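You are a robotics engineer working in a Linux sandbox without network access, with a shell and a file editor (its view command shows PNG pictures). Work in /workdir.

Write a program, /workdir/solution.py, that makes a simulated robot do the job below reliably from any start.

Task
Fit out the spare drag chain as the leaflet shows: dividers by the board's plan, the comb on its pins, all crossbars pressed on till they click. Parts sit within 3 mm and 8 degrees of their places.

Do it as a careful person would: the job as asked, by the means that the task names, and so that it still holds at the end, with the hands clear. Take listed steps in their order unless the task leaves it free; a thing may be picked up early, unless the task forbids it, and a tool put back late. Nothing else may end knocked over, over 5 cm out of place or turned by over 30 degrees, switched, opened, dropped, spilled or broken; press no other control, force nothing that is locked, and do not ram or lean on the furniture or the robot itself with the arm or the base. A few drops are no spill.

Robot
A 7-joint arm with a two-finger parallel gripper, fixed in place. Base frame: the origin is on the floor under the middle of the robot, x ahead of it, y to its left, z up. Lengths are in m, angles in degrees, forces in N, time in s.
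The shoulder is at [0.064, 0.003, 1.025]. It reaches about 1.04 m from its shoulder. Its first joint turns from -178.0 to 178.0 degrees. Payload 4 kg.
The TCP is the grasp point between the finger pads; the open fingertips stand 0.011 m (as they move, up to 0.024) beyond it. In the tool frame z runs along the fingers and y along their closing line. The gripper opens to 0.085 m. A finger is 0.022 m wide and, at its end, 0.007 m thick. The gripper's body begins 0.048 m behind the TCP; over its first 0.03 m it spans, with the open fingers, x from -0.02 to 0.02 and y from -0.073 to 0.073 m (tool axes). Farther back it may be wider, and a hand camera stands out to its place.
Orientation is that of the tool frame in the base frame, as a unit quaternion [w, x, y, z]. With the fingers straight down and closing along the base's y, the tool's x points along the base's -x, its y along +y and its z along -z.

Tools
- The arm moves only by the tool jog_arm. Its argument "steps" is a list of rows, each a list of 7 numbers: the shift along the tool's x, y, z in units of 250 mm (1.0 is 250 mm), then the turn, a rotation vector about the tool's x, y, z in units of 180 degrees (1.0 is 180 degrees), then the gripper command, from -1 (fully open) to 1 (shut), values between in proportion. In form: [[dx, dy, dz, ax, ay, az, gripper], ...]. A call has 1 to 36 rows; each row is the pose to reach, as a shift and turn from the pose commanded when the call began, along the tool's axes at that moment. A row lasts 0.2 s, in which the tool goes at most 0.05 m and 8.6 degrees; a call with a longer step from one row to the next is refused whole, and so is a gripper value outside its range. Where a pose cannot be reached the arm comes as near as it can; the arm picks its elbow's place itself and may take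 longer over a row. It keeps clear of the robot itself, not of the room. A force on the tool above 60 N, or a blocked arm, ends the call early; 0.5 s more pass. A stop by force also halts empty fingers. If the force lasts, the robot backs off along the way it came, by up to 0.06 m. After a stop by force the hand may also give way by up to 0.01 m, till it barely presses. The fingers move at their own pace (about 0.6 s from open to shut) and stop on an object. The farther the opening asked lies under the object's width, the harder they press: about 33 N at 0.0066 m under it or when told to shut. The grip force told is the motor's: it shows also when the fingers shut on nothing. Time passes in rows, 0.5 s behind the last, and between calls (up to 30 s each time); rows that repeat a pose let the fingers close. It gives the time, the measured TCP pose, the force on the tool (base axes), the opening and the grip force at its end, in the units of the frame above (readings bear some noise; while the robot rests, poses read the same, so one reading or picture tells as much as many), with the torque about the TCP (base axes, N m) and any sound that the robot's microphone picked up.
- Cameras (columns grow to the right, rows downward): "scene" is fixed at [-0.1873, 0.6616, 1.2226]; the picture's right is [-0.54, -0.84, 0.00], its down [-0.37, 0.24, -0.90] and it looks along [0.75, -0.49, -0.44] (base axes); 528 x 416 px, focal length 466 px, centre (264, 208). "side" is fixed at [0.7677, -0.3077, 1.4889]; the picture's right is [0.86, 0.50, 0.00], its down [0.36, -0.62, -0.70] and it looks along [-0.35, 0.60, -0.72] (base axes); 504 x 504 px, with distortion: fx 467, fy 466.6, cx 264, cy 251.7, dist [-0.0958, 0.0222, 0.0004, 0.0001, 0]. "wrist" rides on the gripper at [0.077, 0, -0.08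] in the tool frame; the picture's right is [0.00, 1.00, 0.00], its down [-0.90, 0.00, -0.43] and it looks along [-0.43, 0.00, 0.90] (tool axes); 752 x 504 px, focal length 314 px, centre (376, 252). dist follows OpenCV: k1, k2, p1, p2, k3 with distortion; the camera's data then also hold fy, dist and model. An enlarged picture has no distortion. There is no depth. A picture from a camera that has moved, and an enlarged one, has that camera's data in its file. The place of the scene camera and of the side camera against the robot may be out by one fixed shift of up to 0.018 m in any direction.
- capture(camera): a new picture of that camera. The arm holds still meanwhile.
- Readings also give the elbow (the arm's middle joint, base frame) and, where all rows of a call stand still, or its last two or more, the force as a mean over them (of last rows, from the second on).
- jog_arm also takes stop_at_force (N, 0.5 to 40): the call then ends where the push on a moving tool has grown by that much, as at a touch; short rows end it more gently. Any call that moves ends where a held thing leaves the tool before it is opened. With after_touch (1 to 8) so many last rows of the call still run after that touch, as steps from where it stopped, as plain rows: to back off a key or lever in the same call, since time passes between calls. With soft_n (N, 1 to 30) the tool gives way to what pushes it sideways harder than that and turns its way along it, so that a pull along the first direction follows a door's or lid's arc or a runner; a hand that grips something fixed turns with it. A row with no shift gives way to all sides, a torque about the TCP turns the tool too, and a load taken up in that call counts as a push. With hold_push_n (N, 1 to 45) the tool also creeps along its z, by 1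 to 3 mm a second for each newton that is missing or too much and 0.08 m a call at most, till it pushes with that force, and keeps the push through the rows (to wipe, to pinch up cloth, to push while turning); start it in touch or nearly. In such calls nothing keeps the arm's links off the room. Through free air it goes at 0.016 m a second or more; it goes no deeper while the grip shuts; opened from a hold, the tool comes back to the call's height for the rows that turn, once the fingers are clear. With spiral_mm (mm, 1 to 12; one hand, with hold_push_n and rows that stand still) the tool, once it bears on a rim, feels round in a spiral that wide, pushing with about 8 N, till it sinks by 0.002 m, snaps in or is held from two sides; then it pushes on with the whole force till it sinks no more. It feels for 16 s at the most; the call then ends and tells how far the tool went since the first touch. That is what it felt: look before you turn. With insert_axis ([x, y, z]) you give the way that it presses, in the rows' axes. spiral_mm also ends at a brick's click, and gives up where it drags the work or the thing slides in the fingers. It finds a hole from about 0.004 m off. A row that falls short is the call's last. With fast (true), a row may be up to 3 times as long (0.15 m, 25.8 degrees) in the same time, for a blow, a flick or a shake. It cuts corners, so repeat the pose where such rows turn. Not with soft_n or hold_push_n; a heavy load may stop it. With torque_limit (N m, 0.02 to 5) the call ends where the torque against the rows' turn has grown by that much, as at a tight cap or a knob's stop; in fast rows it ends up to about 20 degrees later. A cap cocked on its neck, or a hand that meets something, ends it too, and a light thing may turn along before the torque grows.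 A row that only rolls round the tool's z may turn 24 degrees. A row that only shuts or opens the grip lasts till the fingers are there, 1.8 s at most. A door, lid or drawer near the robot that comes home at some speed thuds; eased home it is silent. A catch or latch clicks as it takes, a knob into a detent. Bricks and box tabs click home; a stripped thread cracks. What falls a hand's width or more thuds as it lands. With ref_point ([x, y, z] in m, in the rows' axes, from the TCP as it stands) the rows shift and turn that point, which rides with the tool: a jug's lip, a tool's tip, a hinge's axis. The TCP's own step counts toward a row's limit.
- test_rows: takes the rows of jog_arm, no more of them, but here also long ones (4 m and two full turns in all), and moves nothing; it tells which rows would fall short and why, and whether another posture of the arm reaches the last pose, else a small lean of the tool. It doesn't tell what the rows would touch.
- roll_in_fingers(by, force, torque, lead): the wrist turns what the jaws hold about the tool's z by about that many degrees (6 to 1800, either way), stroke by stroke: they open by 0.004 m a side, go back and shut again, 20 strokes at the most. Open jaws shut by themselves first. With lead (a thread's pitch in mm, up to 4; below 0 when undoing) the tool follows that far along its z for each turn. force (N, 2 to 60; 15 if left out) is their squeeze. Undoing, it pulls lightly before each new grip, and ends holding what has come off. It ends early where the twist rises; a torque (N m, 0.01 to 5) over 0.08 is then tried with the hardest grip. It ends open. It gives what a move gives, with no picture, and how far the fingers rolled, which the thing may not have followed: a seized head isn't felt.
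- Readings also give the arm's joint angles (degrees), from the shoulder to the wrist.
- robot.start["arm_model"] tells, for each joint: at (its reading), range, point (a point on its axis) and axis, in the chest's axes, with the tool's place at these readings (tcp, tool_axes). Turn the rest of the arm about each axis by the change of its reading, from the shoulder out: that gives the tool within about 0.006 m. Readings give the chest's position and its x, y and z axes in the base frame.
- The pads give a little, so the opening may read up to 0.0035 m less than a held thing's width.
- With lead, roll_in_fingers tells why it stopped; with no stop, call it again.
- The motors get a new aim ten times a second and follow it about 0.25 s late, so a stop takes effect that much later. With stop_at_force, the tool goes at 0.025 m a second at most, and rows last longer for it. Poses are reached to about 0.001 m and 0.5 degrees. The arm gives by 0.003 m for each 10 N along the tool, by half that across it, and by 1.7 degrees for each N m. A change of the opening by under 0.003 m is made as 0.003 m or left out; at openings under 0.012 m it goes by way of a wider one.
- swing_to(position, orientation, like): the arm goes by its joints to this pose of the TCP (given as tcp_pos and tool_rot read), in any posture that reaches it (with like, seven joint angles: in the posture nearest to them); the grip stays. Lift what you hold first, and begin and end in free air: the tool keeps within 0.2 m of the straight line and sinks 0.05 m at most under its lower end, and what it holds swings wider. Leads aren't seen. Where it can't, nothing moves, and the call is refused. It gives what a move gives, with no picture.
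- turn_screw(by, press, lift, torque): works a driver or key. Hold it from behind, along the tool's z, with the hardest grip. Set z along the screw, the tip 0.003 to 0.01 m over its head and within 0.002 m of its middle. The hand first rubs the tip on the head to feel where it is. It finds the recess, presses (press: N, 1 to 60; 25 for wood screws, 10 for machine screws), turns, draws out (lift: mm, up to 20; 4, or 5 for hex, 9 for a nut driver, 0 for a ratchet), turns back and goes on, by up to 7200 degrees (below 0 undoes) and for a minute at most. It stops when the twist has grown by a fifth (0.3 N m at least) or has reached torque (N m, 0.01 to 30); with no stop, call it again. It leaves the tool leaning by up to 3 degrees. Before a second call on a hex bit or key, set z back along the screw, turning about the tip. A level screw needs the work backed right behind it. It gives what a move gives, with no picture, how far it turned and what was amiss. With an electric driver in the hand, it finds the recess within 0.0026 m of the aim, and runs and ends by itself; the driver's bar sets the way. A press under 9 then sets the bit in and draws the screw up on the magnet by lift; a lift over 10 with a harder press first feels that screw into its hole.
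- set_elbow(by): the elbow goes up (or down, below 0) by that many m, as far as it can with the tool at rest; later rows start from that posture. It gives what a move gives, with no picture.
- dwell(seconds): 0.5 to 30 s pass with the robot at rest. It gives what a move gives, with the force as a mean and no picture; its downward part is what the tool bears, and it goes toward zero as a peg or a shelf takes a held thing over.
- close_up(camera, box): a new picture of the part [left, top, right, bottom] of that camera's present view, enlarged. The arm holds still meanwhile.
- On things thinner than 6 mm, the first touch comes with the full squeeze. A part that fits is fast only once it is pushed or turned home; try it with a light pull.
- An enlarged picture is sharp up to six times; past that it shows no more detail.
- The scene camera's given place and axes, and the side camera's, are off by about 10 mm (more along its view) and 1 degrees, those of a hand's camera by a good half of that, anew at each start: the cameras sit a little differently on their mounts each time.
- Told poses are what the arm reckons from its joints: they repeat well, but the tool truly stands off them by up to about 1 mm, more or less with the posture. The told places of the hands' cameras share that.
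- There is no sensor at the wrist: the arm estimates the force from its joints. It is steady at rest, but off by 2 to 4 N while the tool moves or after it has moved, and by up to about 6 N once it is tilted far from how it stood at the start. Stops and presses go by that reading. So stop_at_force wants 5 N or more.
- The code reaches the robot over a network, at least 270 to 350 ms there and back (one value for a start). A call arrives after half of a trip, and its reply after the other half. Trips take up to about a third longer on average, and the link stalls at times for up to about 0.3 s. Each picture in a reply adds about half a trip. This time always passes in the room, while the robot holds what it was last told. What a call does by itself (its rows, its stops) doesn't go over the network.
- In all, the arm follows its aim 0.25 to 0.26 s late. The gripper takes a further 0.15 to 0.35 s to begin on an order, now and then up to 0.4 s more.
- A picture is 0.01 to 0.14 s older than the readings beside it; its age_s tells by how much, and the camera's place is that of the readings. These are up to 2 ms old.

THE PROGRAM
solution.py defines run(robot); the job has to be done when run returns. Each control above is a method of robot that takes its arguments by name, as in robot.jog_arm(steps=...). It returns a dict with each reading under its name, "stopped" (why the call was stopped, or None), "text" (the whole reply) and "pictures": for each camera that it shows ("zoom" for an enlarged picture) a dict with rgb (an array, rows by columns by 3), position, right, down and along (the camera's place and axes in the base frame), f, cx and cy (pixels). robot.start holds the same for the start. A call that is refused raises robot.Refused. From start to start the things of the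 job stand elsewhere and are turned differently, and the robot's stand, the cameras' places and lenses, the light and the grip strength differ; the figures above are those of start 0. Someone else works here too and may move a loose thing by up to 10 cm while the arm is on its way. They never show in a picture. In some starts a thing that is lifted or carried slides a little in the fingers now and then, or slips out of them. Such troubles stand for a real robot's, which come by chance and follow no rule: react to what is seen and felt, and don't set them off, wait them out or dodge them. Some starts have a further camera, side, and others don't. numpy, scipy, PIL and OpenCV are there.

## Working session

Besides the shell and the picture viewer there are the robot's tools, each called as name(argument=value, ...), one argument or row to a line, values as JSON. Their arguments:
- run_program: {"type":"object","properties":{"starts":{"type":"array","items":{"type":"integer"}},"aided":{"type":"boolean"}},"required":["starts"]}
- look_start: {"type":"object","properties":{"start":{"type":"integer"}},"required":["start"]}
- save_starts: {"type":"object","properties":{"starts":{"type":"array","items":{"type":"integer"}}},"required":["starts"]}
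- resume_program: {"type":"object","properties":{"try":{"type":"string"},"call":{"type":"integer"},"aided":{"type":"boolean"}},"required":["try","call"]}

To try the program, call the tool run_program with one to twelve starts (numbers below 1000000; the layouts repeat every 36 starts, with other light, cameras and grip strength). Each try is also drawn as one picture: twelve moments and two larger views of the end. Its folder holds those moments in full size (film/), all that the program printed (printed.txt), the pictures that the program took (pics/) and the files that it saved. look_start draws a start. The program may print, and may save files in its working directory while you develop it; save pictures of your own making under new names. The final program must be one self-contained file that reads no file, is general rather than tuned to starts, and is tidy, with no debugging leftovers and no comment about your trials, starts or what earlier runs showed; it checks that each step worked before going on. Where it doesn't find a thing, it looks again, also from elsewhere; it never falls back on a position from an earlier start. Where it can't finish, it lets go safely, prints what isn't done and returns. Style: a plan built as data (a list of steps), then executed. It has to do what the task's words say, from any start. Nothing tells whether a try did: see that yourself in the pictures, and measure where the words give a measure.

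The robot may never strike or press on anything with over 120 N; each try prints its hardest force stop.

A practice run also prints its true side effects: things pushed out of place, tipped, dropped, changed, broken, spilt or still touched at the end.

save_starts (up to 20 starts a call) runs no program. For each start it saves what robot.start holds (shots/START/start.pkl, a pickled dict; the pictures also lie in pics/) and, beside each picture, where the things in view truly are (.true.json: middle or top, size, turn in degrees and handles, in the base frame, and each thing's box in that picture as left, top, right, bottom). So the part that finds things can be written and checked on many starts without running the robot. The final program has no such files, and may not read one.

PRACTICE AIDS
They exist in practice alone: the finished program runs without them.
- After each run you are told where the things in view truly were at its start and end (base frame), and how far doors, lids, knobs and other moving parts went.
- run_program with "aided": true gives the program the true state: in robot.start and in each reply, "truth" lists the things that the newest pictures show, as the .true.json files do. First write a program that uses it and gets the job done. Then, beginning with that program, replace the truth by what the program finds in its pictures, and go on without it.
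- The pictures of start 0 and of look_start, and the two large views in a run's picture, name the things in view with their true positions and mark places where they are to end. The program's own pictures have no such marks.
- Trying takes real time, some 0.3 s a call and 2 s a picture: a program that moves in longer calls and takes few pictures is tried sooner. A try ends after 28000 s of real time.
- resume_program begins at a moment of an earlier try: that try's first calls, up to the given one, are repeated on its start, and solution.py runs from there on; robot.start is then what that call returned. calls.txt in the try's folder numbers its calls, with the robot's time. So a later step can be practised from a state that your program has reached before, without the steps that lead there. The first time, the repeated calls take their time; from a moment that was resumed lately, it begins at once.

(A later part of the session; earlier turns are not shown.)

```bash
cd /workdir; python3 -c "
import pickle,numpy as np,cv2,json,glob
ids=[3,4,5,7,8,11,13,27]
rows=[]
for i in ids:
    s=pickle.load(open(f'shots/{i}/start.pkl','rb'))
    r=[cv2.resize(s['pictures'][c]['rgb'],(int(s['pictures'][c]['rgb'].shape[1]*330/s['pictures'][c]['rgb'].shape[0]),330)) for c in ['scene','wrist','side']]
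    r=np.hstack(r); r=cv2.resize(r,(1240,330)); cv2.putText(r,str(i),(5,25),0,1,(255,0,0),2); rows.append(r)
    for f in glob.glob(f'shots/{i}/pics/*.true.json'):
        print(i,f[-20:],[(t['name'],t['centre'],t['yaw']) for t in json.load(open(f))['things'] if 'divider' not in t['name'] and 'cross' not in t['name']])
cv2.imwrite('pics/m1.png',np.vstack(rows[:4])[:,:,::-1])
cv2.imwrite('pics/m2.png',np.vstack(rows[4:])[:,:,::-1])
"
```

```text
3 /000_wrist.true.json [('strain relief comb', [0.254, 0.402, 0.753], 54.0)]
3 s/000_side.true.json [('strain relief comb', [0.254, 0.402, 0.753], 54.0)]
3 /000_scene.true.json [('strain relief comb', [0.254, 0.402, 0.753], 54.0)]
4 /000_wrist.true.json [('strain relief comb', [0.332, 0.491, 0.762], 158.0)]
4 s/000_side.true.json [('strain relief comb', [0.332, 0.491, 0.762], 158.0)]
4 /000_scene.true.json [('strain relief comb', [0.332, 0.491, 0.762], 158.0)]
5 /000_wrist.true.json [('strain relief comb', [0.293, 0.38, 0.759], -23.0)]
5 s/000_side.true.json [('strain relief comb', [0.293, 0.38, 0.759], -23.0)]
5 /000_scene.true.json [('strain relief comb', [0.293, 0.38, 0.759], -23.0)]
7 /000_wrist.true.json [('strain relief comb', [0.247, 0.303, 0.762], 128.0), ('green hose plug', [0.786, 0.071, 0.747], -45.0), ('green hose plug', [0.818, 0.039, 0.747], -45.0), ('red hose plug', [0.849, 0.008, 0.747], -45.0)]
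7 s/000_side.true.json [('strain relief comb', [0.247, 0.303, 0.762], 128.0), ('green hose plug', [0.786, 0.071, 0.747], -45.0), ('green hose plug', [0.818, 0.039, 0.747], -45.0), ('red hose plug', [0.849, 0.008, 0.747], -45.0)]
7 /000_scene.true.json [('strain relief comb', [0.247, 0.303, 0.762], 128.0), ('green hose plug', [0.786, 0.071, 0.747], -45.0), ('green hose plug', [0.818, 0.039, 0.747], -45.0), ('red hose plug', [0.849, 0.008, 0.747], -45.0)]
8 /000_wrist.true.json [('strain relief comb', [0.262, 0.361, 0.762], 130.0), ('green hose plug', [0.75, 0.177, 0.747], -45.0), ('green hose plug', [0.783, 0.145, 0.747], -45.0), ('red hose plug', [0.814, 0.114, 0.747], -45.0)]
8 s/000_side.true.json [('strain relief comb', [0.262, 0.361, 0.762], 130.0), ('green hose plug', [0.75, 0.177, 0.747], -45.0), ('green hose plug', [0.783, 0.145, 0.747], -45.0), ('red hose plug', [0.814, 0.114, 0.747], -45.0)]
8 /000_scene.true.json [('strain relief comb', [0.262, 0.361, 0.762], 130.0), ('green hose plug', [0.75, 0.177, 0.747], -45.0), ('green hose plug', [0.783, 0.145, 0.747], -45.0), ('red hose plug', [0.814, 0.114, 0.747], -45.0)]
11 /000_wrist.true.json [('strain relief comb', [0.23, 0.411, 0.762], -170.0)]
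11 s/000_side.true.json [('strain relief comb', [0.23, 0.411, 0.762], -170.0)]
11 /000_scene.true.json [('strain relief comb', [0.23, 0.411, 0.762], -170.0)]
13 /000_wrist.true.json [('strain relief comb', [0.209, 0.37, 0.762], -175.0)]
13 s/000_side.true.json [('strain relief comb', [0.209, 0.37, 0.762], -175.0)]
13 /000_scene.true.json [('strain relief comb', [0.209, 0.37, 0.762], -175.0)]
27 /000_wrist.true.json [('strain relief comb', [0.257, 0.282, 0.76], -15.0)]
27 s/000_side.true.json [('strain relief comb', [0.257, 0.282, 0.76], -15.0)]
27 /000_scene.true.json [('strain relief comb', [0.257, 0.282, 0.76], -15.0)]
```

View /workdir/pics/m1.png

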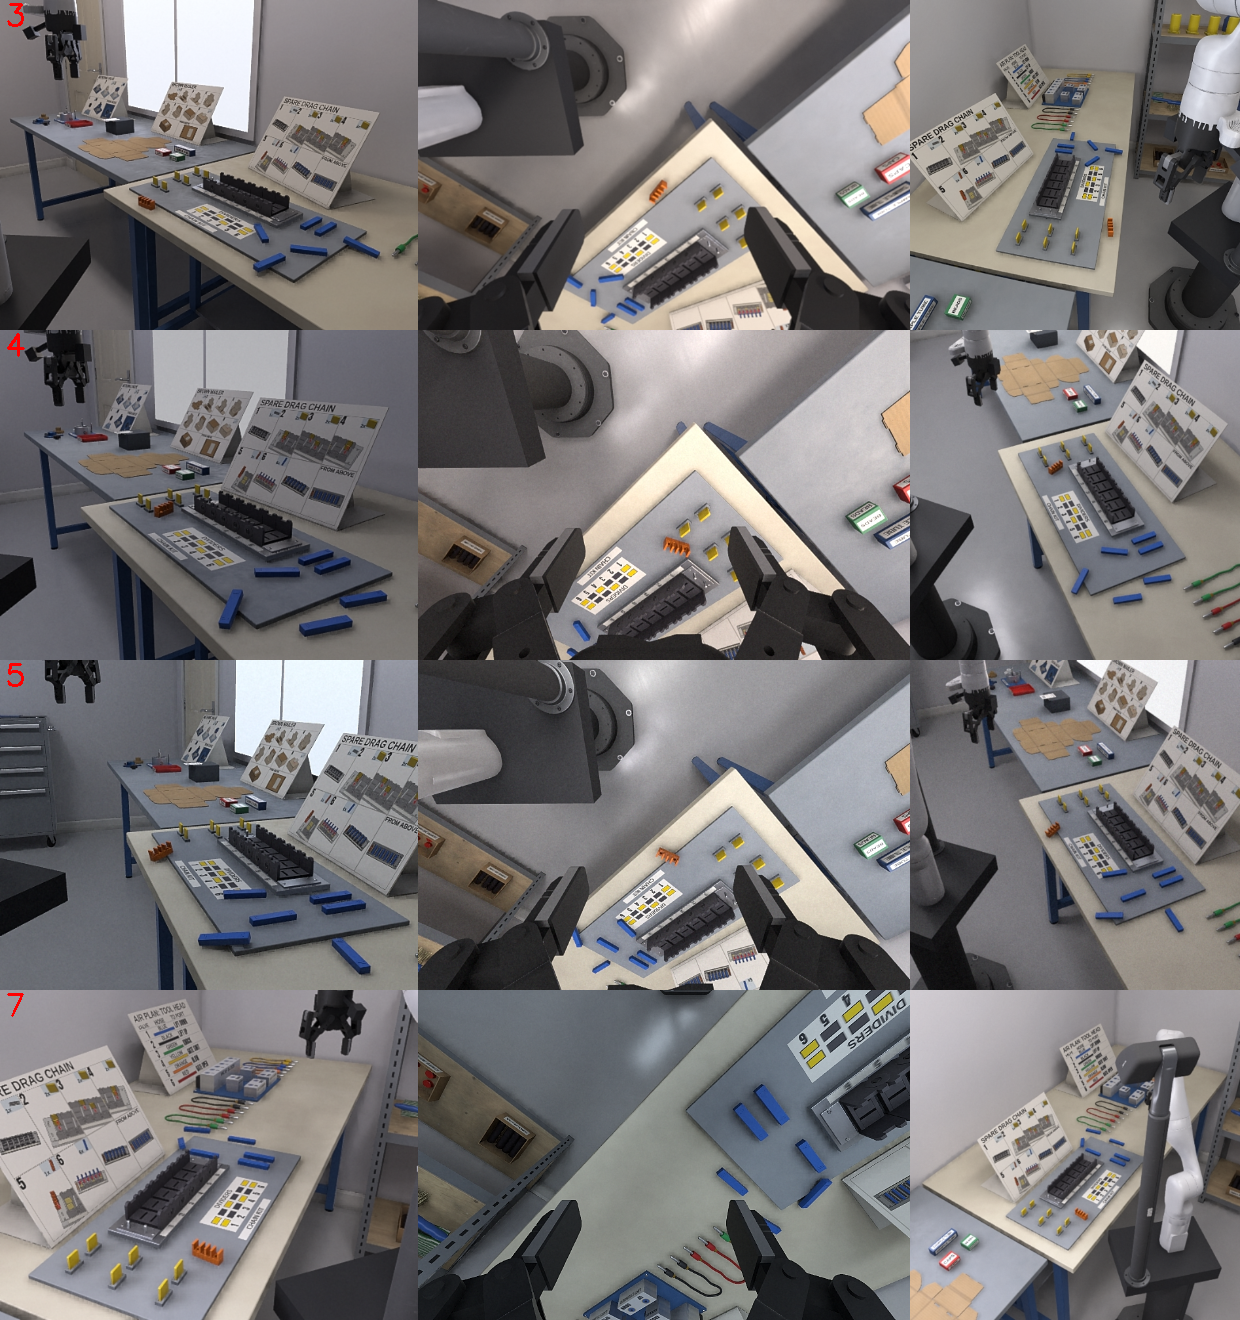

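View /workdir/pics/m2.png

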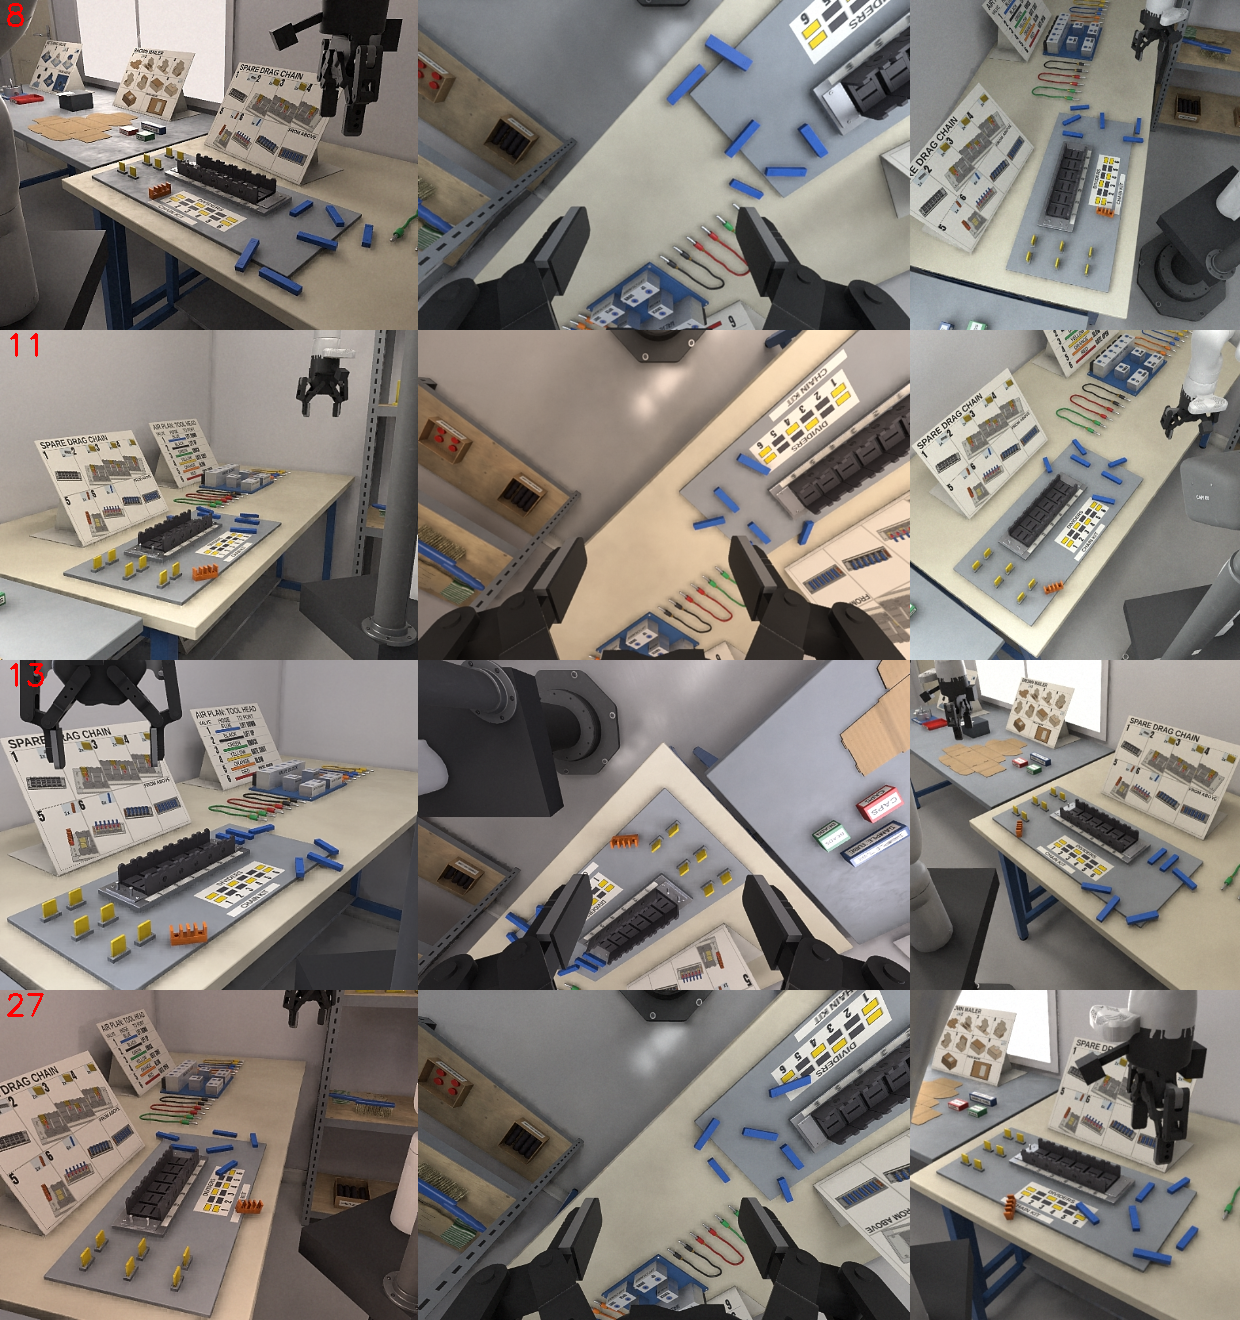

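```bash
mkdir -p /workdir/dev; cd /workdir; cat > dev/base.py <<'E'
import numpy as np, cv2, pickle
from scipy.spatial.transform import Rotation as Rot
def q2R(q): return Rot.from_quat([q[1],q[2],q[3],q[0]]).as_matrix()
def R2q(R):
    x,y,z,w=Rot.from_matrix(R).as_quat(); return [w,x,y,z]
def Rz(d): return Rot.from_euler('z',d,degrees=True).as_matrix()
def Ry(d): return Rot.from_euler('y',d,degrees=True).as_matrix()
def Rx(d): return Rot.from_euler('x',d,degrees=True).as_matrix()
DOWN=np.diag([-1.,1,-1])
class Arm:
    def __init__(s,robot):
        s.r=robot; s.g=-1.; s.take(robot.start); s.sync()
    def take(s,o):
        s.o=o; s.p=np.array(o['tcp_pos']); s.R=q2R(o['tool_rot']); return o
    def sync(s): s.cp=s.p.copy(); s.cR=s.R.copy()
    def show(s,tag=''):
        o=s.o
        print(tag,'t',o.get('time_s'),'p',s.p,'err',np.round((s.p-s.cp)*1000,1),np.round(Rot.from_matrix(s.cR.T@s.R).as_rotvec(degrees=True),2),'F',o.get('contact_force'),'T',o.get('ft_torque'),'w',o.get('width'),o.get('gripper_force'),'stop',o['stopped'],'J',o.get('joint angles'),list(o.get('pictures',{})))
    def go(s,p,R=None,g=None,step=0.04,hold=0,**kw):
        R=s.cR if R is None else R; p=np.array(p,float)
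        if g is not None: s.g=g
        while True:
            d=s.cR.T@(p-s.cp); rv=Rot.from_matrix(s.cR.T@R).as_rotvec(degrees=True)
            n=int(max(1,np.ceil(np.linalg.norm(d)/step),np.ceil(np.linalg.norm(rv)/8)))
            m=min(n,36-hold)
            rows=[list(d*i/n/0.25)+list(rv*i/n/180)+[s.g] for i in range(1,m+1)]
            rows+= [rows[-1]]*hold
            o=s.take(s.r.jog_arm(steps=[[float(x) for x in r] for r in rows],**kw))
            s.cp=s.cp+s.cR@d*m/n; s.cR=s.cR@Rot.from_rotvec(rv*m/n,degrees=True).as_matrix()
            if o['stopped']: s.show('STOP'); s.sync(); return o
            if m==n: return o
def grip(w): return float(np.clip(1-2*w/0.085,-1,1))
E
cat > dev/e1.py <<'E'
def run(robot):
    a=Arm(robot)
    B=np.array([0.495,0.339,0.749]); Q=Rz(-45)
    def W(u,v,z): return B+Q@np.array([u,v,z])
    R0=Q@Rz(90)@DOWN   # camera on the robot's side, looking toward the leaflet
    def cam_at(c,R): return c-R@np.array([0.077,0,-0.08])
    a.go(W(0,0,0.28),R0); a.show(); print(a.o['text']); print(a.o.keys())
    R1=Q@Rz(90)@Ry(-35)@DOWN
    a.go(cam_at(W(0.0,-0.03,0.30),R1),R1); a.show()
    o=robot.capture(camera='wrist'); print(o['text'])
    for b in ([100,0,400,200],[350,0,650,200],[100,150,400,350],[350,150,650,350]):
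        o=robot.close_up(camera='wrist',box=b); print(o['text'],{k:(v if k!='rgb' else v.shape) for k,v in o['pictures']['zoom'].items()})
    R2=Q@Rz(90)@Ry(20)@DOWN
    a.go(cam_at(W(0.0,0.0,0.36),R2),R2); a.show()
    robot.capture(camera='wrist')
    a.go(cam_at(W(-0.1,0.0,0.2),R2),R2); a.show()
    robot.capture(camera='wrist')
    robot.close_up(camera='wrist',box=[226,130,526,330])
    a.go(cam_at(W(-0.12,-0.06,0.2),R0),R0); a.show()
    robot.capture(camera='wrist')
    robot.close_up(camera='wrist',box=[226,130,526,330])
    a.go(cam_at(W(0.22,-0.06,0.2),R0),R0); a.show()
    robot.capture(camera='wrist')
    robot.close_up(camera='wrist',box=[226,130,526,330])
    a.go(cam_at(W(-0.069,-0.22,0.16),R0),R0); a.show()
    robot.capture(camera='wrist')
    robot.close_up(camera='wrist',box=[276,100,476,260])
E
cat dev/base.py dev/e1.py > solution.py
```

```text
(no output)
```

run_program(
  starts=[0],
  aided=true,
)

```text
start 0: the program ran to its end; ended at 22 s after 21 calls; force stops 0; side effects: none; picture: runs/004_start0/film.png
truly, at the start (base frame, m): yellow divider middle [0.407, 0.555, 0.764], turned -45.0 degrees; yellow divider middle [0.371, 0.59, 0.764], turned -45.0 degrees; yellow divider middle [0.346, 0.495, 0.764], turned -45.0 degrees; yellow divider middle [0.311, 0.53, 0.764], turned -45.0 degrees; yellow divider middle [0.286, 0.435, 0.764], turned -45.0 degrees; yellow divider middle [0.251, 0.47, 0.764], turned -45.0 degrees; strain relief comb middle [0.32, 0.261, 0.753], turned -169.0 degrees; blue crossbar middle [0.689, 0.244, 0.754], turned -45.0 degrees; blue crossbar middle [0.718, 0.216, 0.754], turned -45.0 degrees; blue crossbar middle [0.773, 0.108, 0.745], turned -77.0 degrees; blue crossbar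 middle [0.584, 0.198, 0.754], turned -135.0 degrees; blue crossbar middle [0.663, 0.14, 0.754], turned -2.0 degrees; blue crossbar middle [0.646, 0.016, 0.751], turned -115.0 degrees; chain kit board middle [0.495, 0.339, 0.748], turned -45.0 degrees
truly, at the end (base frame, m): yellow divider middle [0.407, 0.555, 0.764], turned -45.0 degrees; yellow divider middle [0.371, 0.59, 0.764], turned -45.0 degrees; yellow divider middle [0.346, 0.495, 0.764], turned -45.0 degrees; yellow divider middle [0.311, 0.53, 0.764], turned -45.0 degrees; yellow divider middle [0.286, 0.435, 0.764], turned -45.0 degrees; yellow divider middle [0.251, 0.47, 0.764], turned -45.0 degrees; strain relief comb middle [0.32, 0.261, 0.753], turned -169.0 degrees; blue crossbar middle [0.689, 0.244, 0.754], turned -45.0 degrees; blue crossbar middle [0.718, 0.216, 0.754], turned -45.0 degrees; blue crossbar middle [0.773, 0.108, 0.745], turned -77.0 degrees; blue crossbar middle [0.584, 0.198, 0.754], turned -135.0 degrees; blue crossbar middle [0.663, 0.14, 0.754], turned -2.0 degrees; blue crossbar middle [0.646, 0.016, 0.751], turned -115.0 degrees; chain kit board middle [0.495, 0.339, 0.748], turned -45.0 degrees; spare drag chain middle [0.523, 0.368, 0.775], turned -45.0 degrees
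d as far as the arm can', "joints allow a turn about the tool's z of", 'chest position', 'chest axes', 'truth', 'pictures'])
 t 4.4 p [0.5492 0.3254 1.037 ] err [ -1.6 -69.4   9.4] [4.9  0.02 7.42] F [-0.2, 1.0, -0.3] T [-0.13, 0.12, 0.04] w 0.0853 0.0 stop None J [161.2, -49.8, 85.5, 99.6, 76.5, 63.6, 127.7] []
taken
2.51 times; it has an f, cx and cy of its own {'position': array([0.4616, 0.2608, 1.0575]), 'right': array([-0.5893,  0.8079,  0.004 ]), 'down': array([0.3985, 0.2864, 0.8713]), 'along': array([ 0.7028,  0.515 , -0.4907]), 'f': 788.0, 'cx': 691.8, 'cy': 631.7, 'age_s': 0.108, 'rgb': (504, 752, 3)}
2.51 times; it has an f, cx and cy of its own {'position': array([0.4616, 0.2608, 1.0576]), 'right': array([-0.5892,  0.808 ,  0.0039]), 'down': array([0.3984, 0.2864, 0.8714]), 'along': array([ 0.7029,  0.5149, -0.4906]), 'f': 788.0, 'cx': 65.2, 'cy': 631.7, 'age_s': 0.116, 'rgb': (504, 752, 3)}
2.51 times; it has an f, cx and cy of its own {'position': array([0.4616, 0.2608, 1.0576]), 'right': array([-0.5893,  0.808 ,  0.0039]), 'down': array([0.3984, 0.2864, 0.8714]), 'along': array([ 0.7029,  0.5149, -0.4906]), 'f': 788.0, 'cx': 691.8, 'cy': 257.0, 'age_s': 0.111, 'rgb': (504, 752, 3)}
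2.51 times; it has an f, cx and cy of its own {'position': array([0.4616, 0.2608, 1.0576]), 'right': array([-0.5893,  0.8079,  0.0038]), 'down': array([0.3984, 0.2864, 0.8714]), 'along': array([ 0.7029,  0.515 , -0.4906]), 'f': 788.0, 'cx': 65.2, 'cy': 257.0, 'age_s': 0.109, 'rgb': (504, 752, 3)}
 t 9.1 p [0.5371 0.3169 1.0278] err [ 10.3 -53.9  20.3] [ -0.78 -31.71   8.85] F [-0.3, 0.3, -0.4] T [-0.08, 0.09, 0.2] w 0.0853 0.0 stop None J [175.0, -53.1, 91.6, 74.6, 60.6, 88.2, 144.9] []
 t 10.6 p [0.5381 0.3183 1.0262] err [  82.  -123.2  178.7] [ -0.72 -31.77   9.38] F [0.0, 0.4, -0.4] T [-0.16, 0.11, 0.16] w 0.0853 0.0 stop None J [175.4, -54.0, 90.6, 74.4, 61.9, 89.0, 143.9] []
 t 13.2 p [0.4976 0.3128 1.0296] err [  75.4 -123.1  160.6] [  2.63 -31.85   8.8 ] F [0.5, 1.0, -2.2] T [0.07, 0.17, 0.07] w 0.0853 0.1 stop None J [159.5, -47.2, 82.2, 105.7, 73.4, 65.8, 122.8] []
 t 17.1 p [0.6974 0.0383 1.0288] err [  34.8 -157.2  159.8] [  2.33 -31.75   8.65] F [-1.1, 0.9, -0.3] T [-0.1, -0.04, -0.13] w 0.0853 0.0 stop None J [135.8, -66.0, 77.4, 79.6, 70.4, 73.9, 174.9] []
 t 20.8 p [0.4343 0.2042 0.9119] err [ 89.2 -82.5  82.9] [  2.59 -31.75   8.91] F [0.5, 0.5, -0.5] T [-0.17, 0.26, 0.07] w 0.0853 0.0 stop None J [144.5, -53.8, 82.3, 135.3, 91.4, 57.7, 104.3] []
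```

```bash
cd /workdir; ls runs/004_start0 runs/004_start0/*/; head -c 5000 runs/004_start0/printed.txt; cat runs/004_start0/calls.txt
```

```text
runs/004_start0:
calls.txt
film
film.png
pics
printed.txt
solution.py

runs/004_start0/film/:
00_0s.png
01_0s.png
02_5s.png
03_5s.png
04_5s.png
05_11s.png
06_11s.png
07_17s.png
08_17s.png
09_17s.png
10_22s.png
11_22s.png

runs/004_start0/pics/:
000_scene.json
000_scene.png
000_side.json
000_side.png
000_wrist.json
000_wrist.png
003_wrist.json
003_wrist.png
004_zoom.json
004_zoom.png
006_zoom.json
006_zoom.png
007_zoom.json
007_zoom.png
008_zoom.json
008_zoom.png
010_wrist.json
010_wrist.png
013_wrist.json
013_wrist.png
014_zoom.json
014_zoom.png
016_wrist.json
016_wrist.png
017_zoom.json
017_zoom.png
020_wrist.json
020_wrist.png
021_zoom.json
021_zoom.png
023_wrist.json
023_wrist.png
024_zoom.json
024_zoom.png
 t 2.4 p [0.4855 0.2791 1.0373] err [ -9.5 -59.9   8.3] [ 0.09 -0.21  9.  ] F [-0.5, 1.8, -0.6] T [-0.19, -0.02, -0.01] w 0.0853 0.0 stop None J [175.3, -52.2, 90.8, 72.8, 53.4, 99.7, 145.0] []
time_s: 2.4
tcp_pos: [0.4855, 0.2791, 1.0373]
tool_rot: [0.002, -0.309, 0.951, 0.0]
contact_force: [-0.5, 1.8, -0.6]
ft_torque: [-0.19, -0.02, -0.01]
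width: 0.0853
gripper_force: 0.0
joint angles: [175.3, -52.2, 90.8, 72.8, 53.4, 99.7, 145.0]
elbow: [0.388, -0.0149, 1.2877]
out of reach, approached as far as the arm can: row 7 (row 7: joint 1 at its end (1 is at the shoulder); short by 0.023 m and 3.0 degrees)
joints allow a turn about the tool's z of: [320.0, -30.0]
chest position: [-0.0, -0.0, 1.0248]
chest axes: [[1.0, 0.0001, 0.0], [-0.0001, 1.0, 0.0], [0.0, 0.0, 1.0]]
dict_keys(['stopped', 'text', 'time_s', 'tcp_pos', 'tool_rot', 'contact_force', 'ft_torque', 'width', 'gripper_force', 'joint angles', 'elbow', 'out of reach, approached as far as the arm can', "joints allow a turn about the tool's z of", 'chest position', 'chest axes', 'truth', 'pictures'])
 t 4.4 p [0.5492 0.3254 1.037 ] err [ -1.6 -69.4   9.4] [4.9  0.02 7.42] F [-0.2, 1.0, -0.3] T [-0.13, 0.12, 0.04] w 0.0853 0.0 stop None J [161.2, -49.8, 85.5, 99.6, 76.5, 63.6, 127.7] []
taken
2.51 times; it has an f, cx and cy of its own {'position': array([0.4616, 0.2608, 1.0575]), 'right': array([-0.5893,  0.8079,  0.004 ]), 'down': array([0.3985, 0.2864, 0.8713]), 'along': array([ 0.7028,  0.515 , -0.4907]), 'f': 788.0, 'cx': 691.8, 'cy': 631.7, 'age_s': 0.108, 'rgb': (504, 752, 3)}
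2.51 times; it has an f, cx and cy of its own {'position': array([0.4616, 0.2608, 1.0576]), 'right': array([-0.5892,  0.808 ,  0.0039]), 'down': array([0.3984, 0.2864, 0.8714]), 'along': array([ 0.7029,  0.5149, -0.4906]), 'f': 788.0, 'cx': 65.2, 'cy': 631.7, 'age_s': 0.116, 'rgb': (504, 752, 3)}
2.51 times; it has an f, cx and cy of its own {'position': array([0.4616, 0.2608, 1.0576]), 'right': array([-0.5893,  0.808 ,  0.0039]), 'down': array([0.3984, 0.2864, 0.8714]), 'along': array([ 0.7029,  0.5149, -0.4906]), 'f': 788.0, 'cx': 691.8, 'cy': 257.0, 'age_s': 0.111, 'rgb': (504, 752, 3)}
2.51 times; it has an f, cx and cy of its own {'position': array([0.4616, 0.2608, 1.0576]), 'right': array([-0.5893,  0.8079,  0.0038]), 'down': array([0.3984, 0.2864, 0.8714]), 'along': array([ 0.7029,  0.515 , -0.4906]), 'f': 788.0, 'cx': 65.2, 'cy': 257.0, 'age_s': 0.109, 'rgb': (504, 752, 3)}
 t 9.1 p [0.5371 0.3169 1.0278] err [ 10.3 -53.9  20.3] [ -0.78 -31.71   8.85] F [-0.3, 0.3, -0.4] T [-0.08, 0.09, 0.2] w 0.0853 0.0 stop None J [175.0, -53.1, 91.6, 74.6, 60.6, 88.2, 144.9] []
 t 10.6 p [0.5381 0.3183 1.0262] err [  82.  -123.2  178.7] [ -0.72 -31.77   9.38] F [0.0, 0.4, -0.4] T [-0.16, 0.11, 0.16] w 0.0853 0.0 stop None J [175.4, -54.0, 90.6, 74.4, 61.9, 89.0, 143.9] []
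 t 13.2 p [0.4976 0.3128 1.0296] err [  75.4 -123.1  160.6] [  2.63 -31.85   8.8 ] F [0.5, 1.0, -2.2] T [0.07, 0.17, 0.07] w 0.0853 0.1 stop None J [159.5, -47.2, 82.2, 105.7, 73.4, 65.8, 122.8] []
 t 17.1 p [0.6974 0.0383 1.0288] err [  34.8 -157.2  159.8] [  2.33 -31.75   8.65] F [-1.1, 0.9, -0.3] T [-0.1, -0.04, -0.13] w 0.0853 0.0 stop None J [135.8, -66.0, 77.4, 79.6, 70.4, 73.9, 174.9] []
 t 20.8 p [0.4343 0.2042 0.9119] err [ 89.2 -82.5  82.9] [  2.59 -31.75   8.91] F [0.5, 0.5, -0.5] T [-0.17, 0.26, 0.07] w 0.0853 0.0 stop None J [144.5, -53.8, 82.3, 135.3, 91.4, 57.7, 104.3] []
1 2.4 s jog_arm
2 4.4 s jog_arm
3 4.7 s capture
4 5.2 s close_up
5 5.8 s close_up
6 6.6 s close_up
7 7.2 s close_up
8 9.1 s jog_arm
9 9.4 s capture
10 10.6 s jog_arm
11 11.0 s capture
12 11.5 s close_up
13 13.2 s jog_arm
14 13.6 s capture
15 14.2 s close_up
16 17.1 s jog_arm
17 17.4 s capture
18 17.9 s close_up
19 20.8 s jog_arm
20 21.1 s capture
21 21.6 s close_up
```

```bash
cd /workdir; cat > dev/e1.py <<'E'
def run(robot):
    a=Arm(robot)
    B=np.array([0.495,0.339,0.749]); Q=Rz(-45)
    def W(u,v,z): return B+Q@np.array([u,v,z])
    def cam_at(c,R): return c-R@np.array([0.077,0,-0.08])
    def swing(p,R,like):
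        o=a.take(robot.swing_to(position=[float(x) for x in p],orientation=[float(x) for x in R2q(R)],like=like)); a.cp=np.array(p); a.cR=R; a.show('swing'); print(o['text'])
    R1=Q@Rz(70)@Ry(-35)@DOWN
    swing(cam_at(W(-0.1,-0.03,0.30),R1),R1,[45,20,0,80,0,60,150])
    o=robot.capture(camera='wrist'); print(o['text'])
    for b in ([100,50,400,250],[350,50,650,250],[100,200,400,400],[350,200,650,400]):
        o=robot.close_up(camera='wrist',box=b)
    R0=Q@Rz(-90)@DOWN
    R2=Q@Rz(-90)@Ry(20)@DOWN
    swing(cam_at(W(0.0,0.05,0.40),R2),R2,[45,20,0,80,0,60,0])
    robot.capture(camera='wrist')
    a.go(cam_at(W(-0.1,0.07,0.2),R2),R2); a.show()
    robot.capture(camera='wrist')
    robot.close_up(camera='wrist',box=[226,130,526,330])
    a.go(cam_at(W(-0.12,0.1,0.2),R0),R0); a.show()
    robot.capture(camera='wrist')
    robot.close_up(camera='wrist',box=[226,130,526,330])
    a.go(cam_at(W(0.22,0.1,0.2),R0),R0); a.show()
    robot.capture(camera='wrist')
    robot.close_up(camera='wrist',box=[226,100,526,300])
    a.go(cam_at(W(-0.069,-0.13,0.16),R0),R0); a.show()
    robot.capture(camera='wrist')
    robot.close_up(camera='wrist',box=[276,130,476,290])
E
cat dev/base.py dev/e1.py > solution.py
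```

```text
(no output)
```

run_program(
  starts=[0],
)

```text
start 0: the program ran to its end; ended at 29 s after 20 calls; force stops 0; side effects: none; picture: runs/005_start0/film.png
truly, at the start (base frame, m): yellow divider middle [0.407, 0.555, 0.764], turned -45.0 degrees; yellow divider middle [0.371, 0.59, 0.764], turned -45.0 degrees; yellow divider middle [0.346, 0.495, 0.764], turned -45.0 degrees; yellow divider middle [0.311, 0.53, 0.764], turned -45.0 degrees; yellow divider middle [0.286, 0.435, 0.764], turned -45.0 degrees; yellow divider middle [0.251, 0.47, 0.764], turned -45.0 degrees; strain relief comb middle [0.32, 0.261, 0.753], turned -169.0 degrees; blue crossbar middle [0.689, 0.244, 0.754], turned -45.0 degrees; blue crossbar middle [0.718, 0.216, 0.754], turned -45.0 degrees; blue crossbar middle [0.773, 0.108, 0.745], turned -77.0 degrees; blue crossbar middle [0.584, 0.198, 0.754], turned -135.0 degrees; blue crossbar middle [0.663, 0.14, 0.754], turned -2.0 degrees; blue crossbar middle [0.646, 0.016, 0.751], turned -115.0 degrees; chain kit board middle [0.495, 0.339, 0.748], turned -45.0 degrees
truly, at the end (base frame, m): yellow divider middle [0.407, 0.555, 0.764], turned -45.0 degrees; yellow divider middle [0.371, 0.59, 0.764], turned -45.0 degrees; yellow divider middle [0.346, 0.495, 0.764], turned -45.0 degrees; yellow divider middle [0.311, 0.53, 0.764], turned -45.0 degrees; yellow divider middle [0.286, 0.435, 0.764], turned -45.0 degrees; yellow divider middle [0.251, 0.47, 0.764], turned -45.0 degrees; strain relief comb middle [0.32, 0.261, 0.753], turned -169.0 degrees; blue crossbar middle [0.689, 0.244, 0.754], turned -45.0 degrees; blue crossbar middle [0.718, 0.216, 0.754], turned -45.0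 degrees; blue crossbar middle [0.773, 0.108, 0.745], turned -77.0 degrees; blue crossbar middle [0.584, 0.198, 0.754], turned -135.0 degrees; blue crossbar middle [0.663, 0.14, 0.754], turned -2.0 degrees; blue crossbar middle [0.646, 0.016, 0.751], turned -115.0 degrees; chain kit board middle [0.495, 0.339, 0.748], turned -45.0 degrees; spare drag chain middle [0.523, 0.368, 0.775], turned -45.0 degrees
swing t 4.5 p [0.5018 0.4348 1.0279] err [-0.   0.3  0.3] [ 0.09 -0.16  0.14] F [0.1, 1.2, 0.3] T [-0.2, 0.17, -0.03] w 0.0853 0.0 stop None J [55.5, 23.6, 5.1, 90.7, 22.3, 35.7, 138.8] []
time_s: 4.5
tcp_pos: [0.5018, 0.4348, 1.0279]
tool_rot: [0.295, -0.205, 0.931, 0.065]
contact_force: [0.1, 1.2, 0.3]
ft_torque: [-0.2, 0.17, -0.03]
width: 0.0853
gripper_force: 0.0
joint angles: [55.5, 23.6, 5.1, 90.7, 22.3, 35.7, 138.8]
elbow: [0.16, 0.1361, 1.4097]
chest position: [-0.0, -0.0, 1.0248]
chest axes: [[1.0, 0.0, 0.0], [0.0, 1.0, 0.0], [0.0, 0.0, 1.0]]
taken
swing t 15.0 p [0.4986 0.3428 1.0478] err [0.1 0.3 0.3] [-0.17 -0.16 -0.4 ] F [-0.5, 0.1, -2.0] T [0.0, 0.02, 0.06] w 0.0853 0.1 stop None J [37.2, 20.6, 1.2, 84.0, -3.9, 55.7, 10.8] []
time_s: 15.0
tcp_pos: [0.4986, 0.3428, 1.0478]
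tool_rot: [-0.064, 0.909, 0.38, 0.16]
contact_force: [-0.5, 0.1, -2.0]
ft_torque: [0.0, 0.02, 0.06]
width: 0.0853
gripper_force: 0.1
joint angles: [37.2, 20.6, 1.2, 84.0, -3.9, 55.7, 10.8]
elbow: [0.181, 0.0851, 1.419]
chest position: [-0.0, -0.0, 1.0248]
chest axes: [[1.0, 0.0, 0.0], [0.0, 1.0, 0.0], [0.0, 0.0, 1.0]]
 t 17.6 p [0.4421 0.4271 0.8467] err [ 0.1 -0.3 -0.8] [-0.15 -0.1   0.07] F [0.1, 1.9, 0.0] T [-0.19, 0.23, 0.03] w 0.0853 0.1 stop None J [50.7, 36.3, 2.7, 99.7, -0.4, 24.1, -3.6] []
 t 20.2 p [0.4265 0.4397 0.8698] err [ 0.1 -0.4  0.8] [-0.19  0.17  0.23] F [-0.4, 1.2, -1.3] T [-0.14, 0.05, -0.04] w 0.0853 0.0 stop None J [51.3, 44.2, 2.0, 73.7, -1.4, 62.0, -4.4] []
 t 23.9 p [0.667 0.2   0.869] err [ 0.2  0.3 -0. ] [ 0.21  0.09 -0.03] F [0.4, 1.8, 0.1] T [-0.31, 0.12, 0.07] w 0.0853 0.0 stop None J [18.3, 53.7, 0.8, 53.9, -0.9, 72.4, 27.4] []
 t 27.7 p [0.2994 0.2411 0.8288] err [-0.4 -0.3 -0.2] [-0.19  0.17  0.08] F [0.4, 3.1, 0.7] T [-0.36, 0.1, 0.04] w 0.0853 0.0 stop None J [44.5, 24.7, -0.8, 124.1, 1.2, 31.0, -1.4] []
```

```bash
cd /workdir; ls runs/005_start0/pics/*.png; cat > dev/mont.py <<'E'
import sys,cv2,numpy as np
out=sys.argv[1]; cols=int(sys.argv[2]); sc=float(sys.argv[3]); fs=sys.argv[4:]
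ims=[]
for f in fs:
    im=cv2.imread(f); im=cv2.resize(im,None,fx=sc,fy=sc,interpolation=cv2.INTER_AREA if sc<1 else cv2.INTER_CUBIC)
    cv2.putText(im,f.split('/')[-1][:-4],(3,14),0,0.5,(0,0,255),1); ims.append(im)
h=max(i.shape[0] for i in ims); w=max(i.shape[1] for i in ims)
M=np.zeros((h*((len(ims)+cols-1)//cols),w*cols,3),np.uint8)
for k,i in enumerate(ims): M[k//cols*h:k//cols*h+i.shape[0],k%cols*w:k%cols*w+i.shape[1]]=i
cv2.imwrite(out,M)
E
python3 dev/mont.py pics/m1.png 2 1 $(ls runs/005_start0/pics/*zoom.png | head -4)
```

```text
runs/005_start0/pics/000_scene.png
runs/005_start0/pics/000_side.png
runs/005_start0/pics/000_wrist.png
runs/005_start0/pics/002_wrist.png
runs/005_start0/pics/003_zoom.png
runs/005_start0/pics/005_zoom.png
runs/005_start0/pics/006_zoom.png
runs/005_start0/pics/007_zoom.png
runs/005_start0/pics/010_wrist.png
runs/005_start0/pics/012_wrist.png
runs/005_start0/pics/013_zoom.png
runs/005_start0/pics/016_wrist.png
runs/005_start0/pics/017_zoom.png
runs/005_start0/pics/019_wrist.png
runs/005_start0/pics/020_zoom.png
runs/005_start0/pics/023_wrist.png
runs/005_start0/pics/024_zoom.png
```

View /workdir/pics/m1.png

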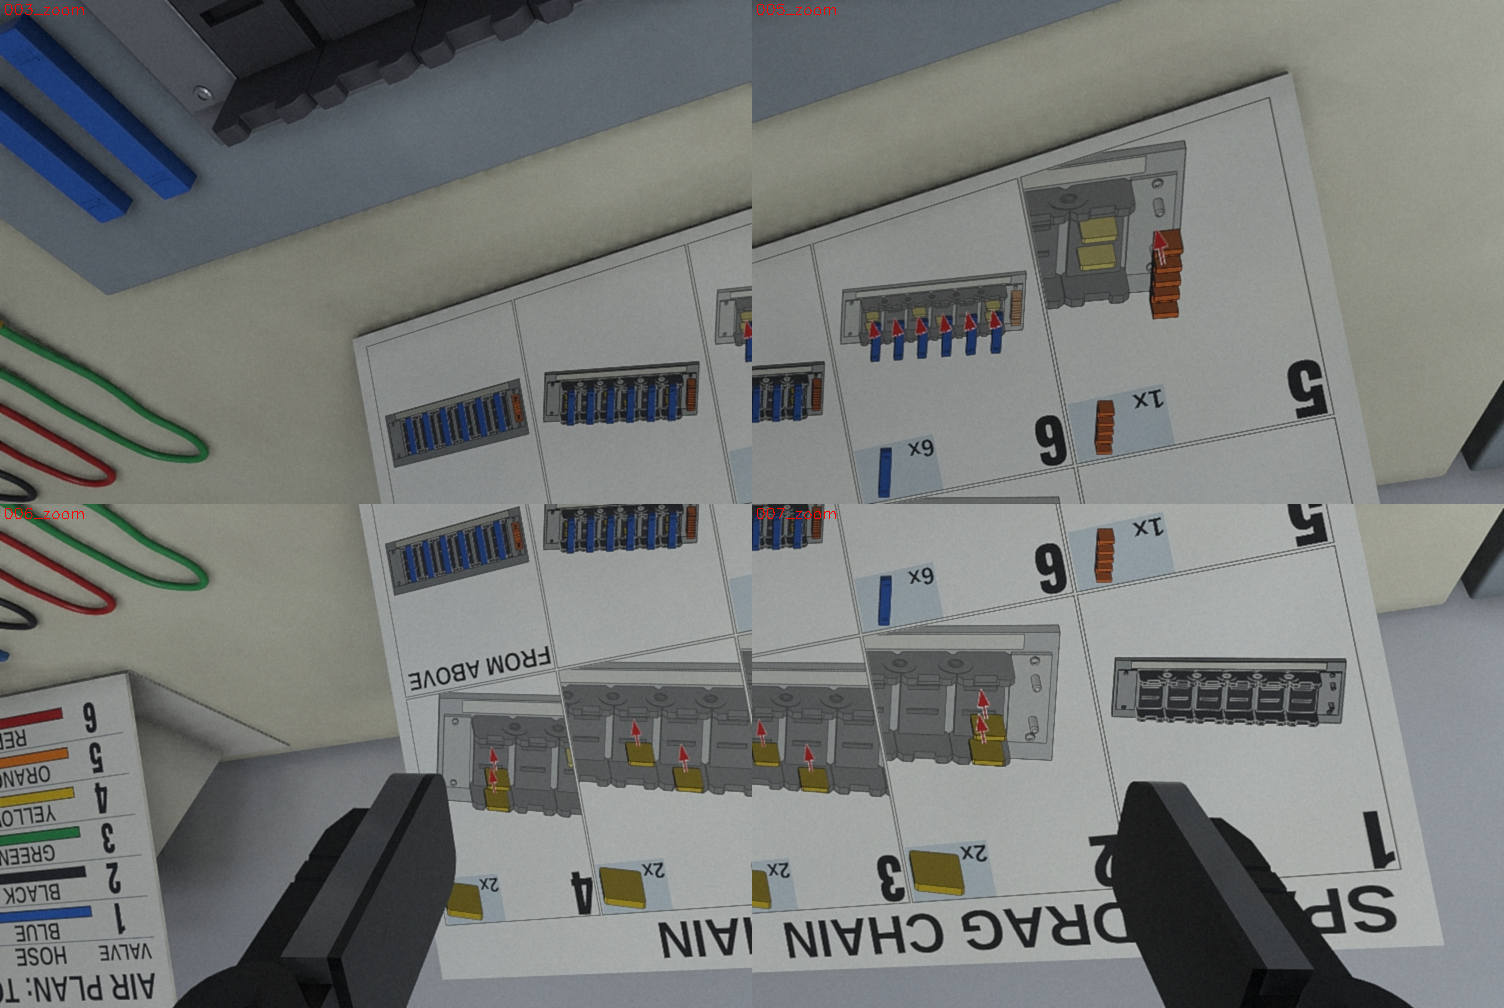

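```bash
cd /workdir; P=runs/005_start0/pics; python3 dev/mont.py pics/m1.png 2 1 $P/010_wrist.png $P/012_wrist.png $P/013_zoom.png $P/016_wrist.png;  python3 dev/mont.py pics/m2.png 2 1 $P/017_zoom.png $P/019_wrist.png $P/020_zoom.png $P/024_zoom.png
```

```text
(no output)
```

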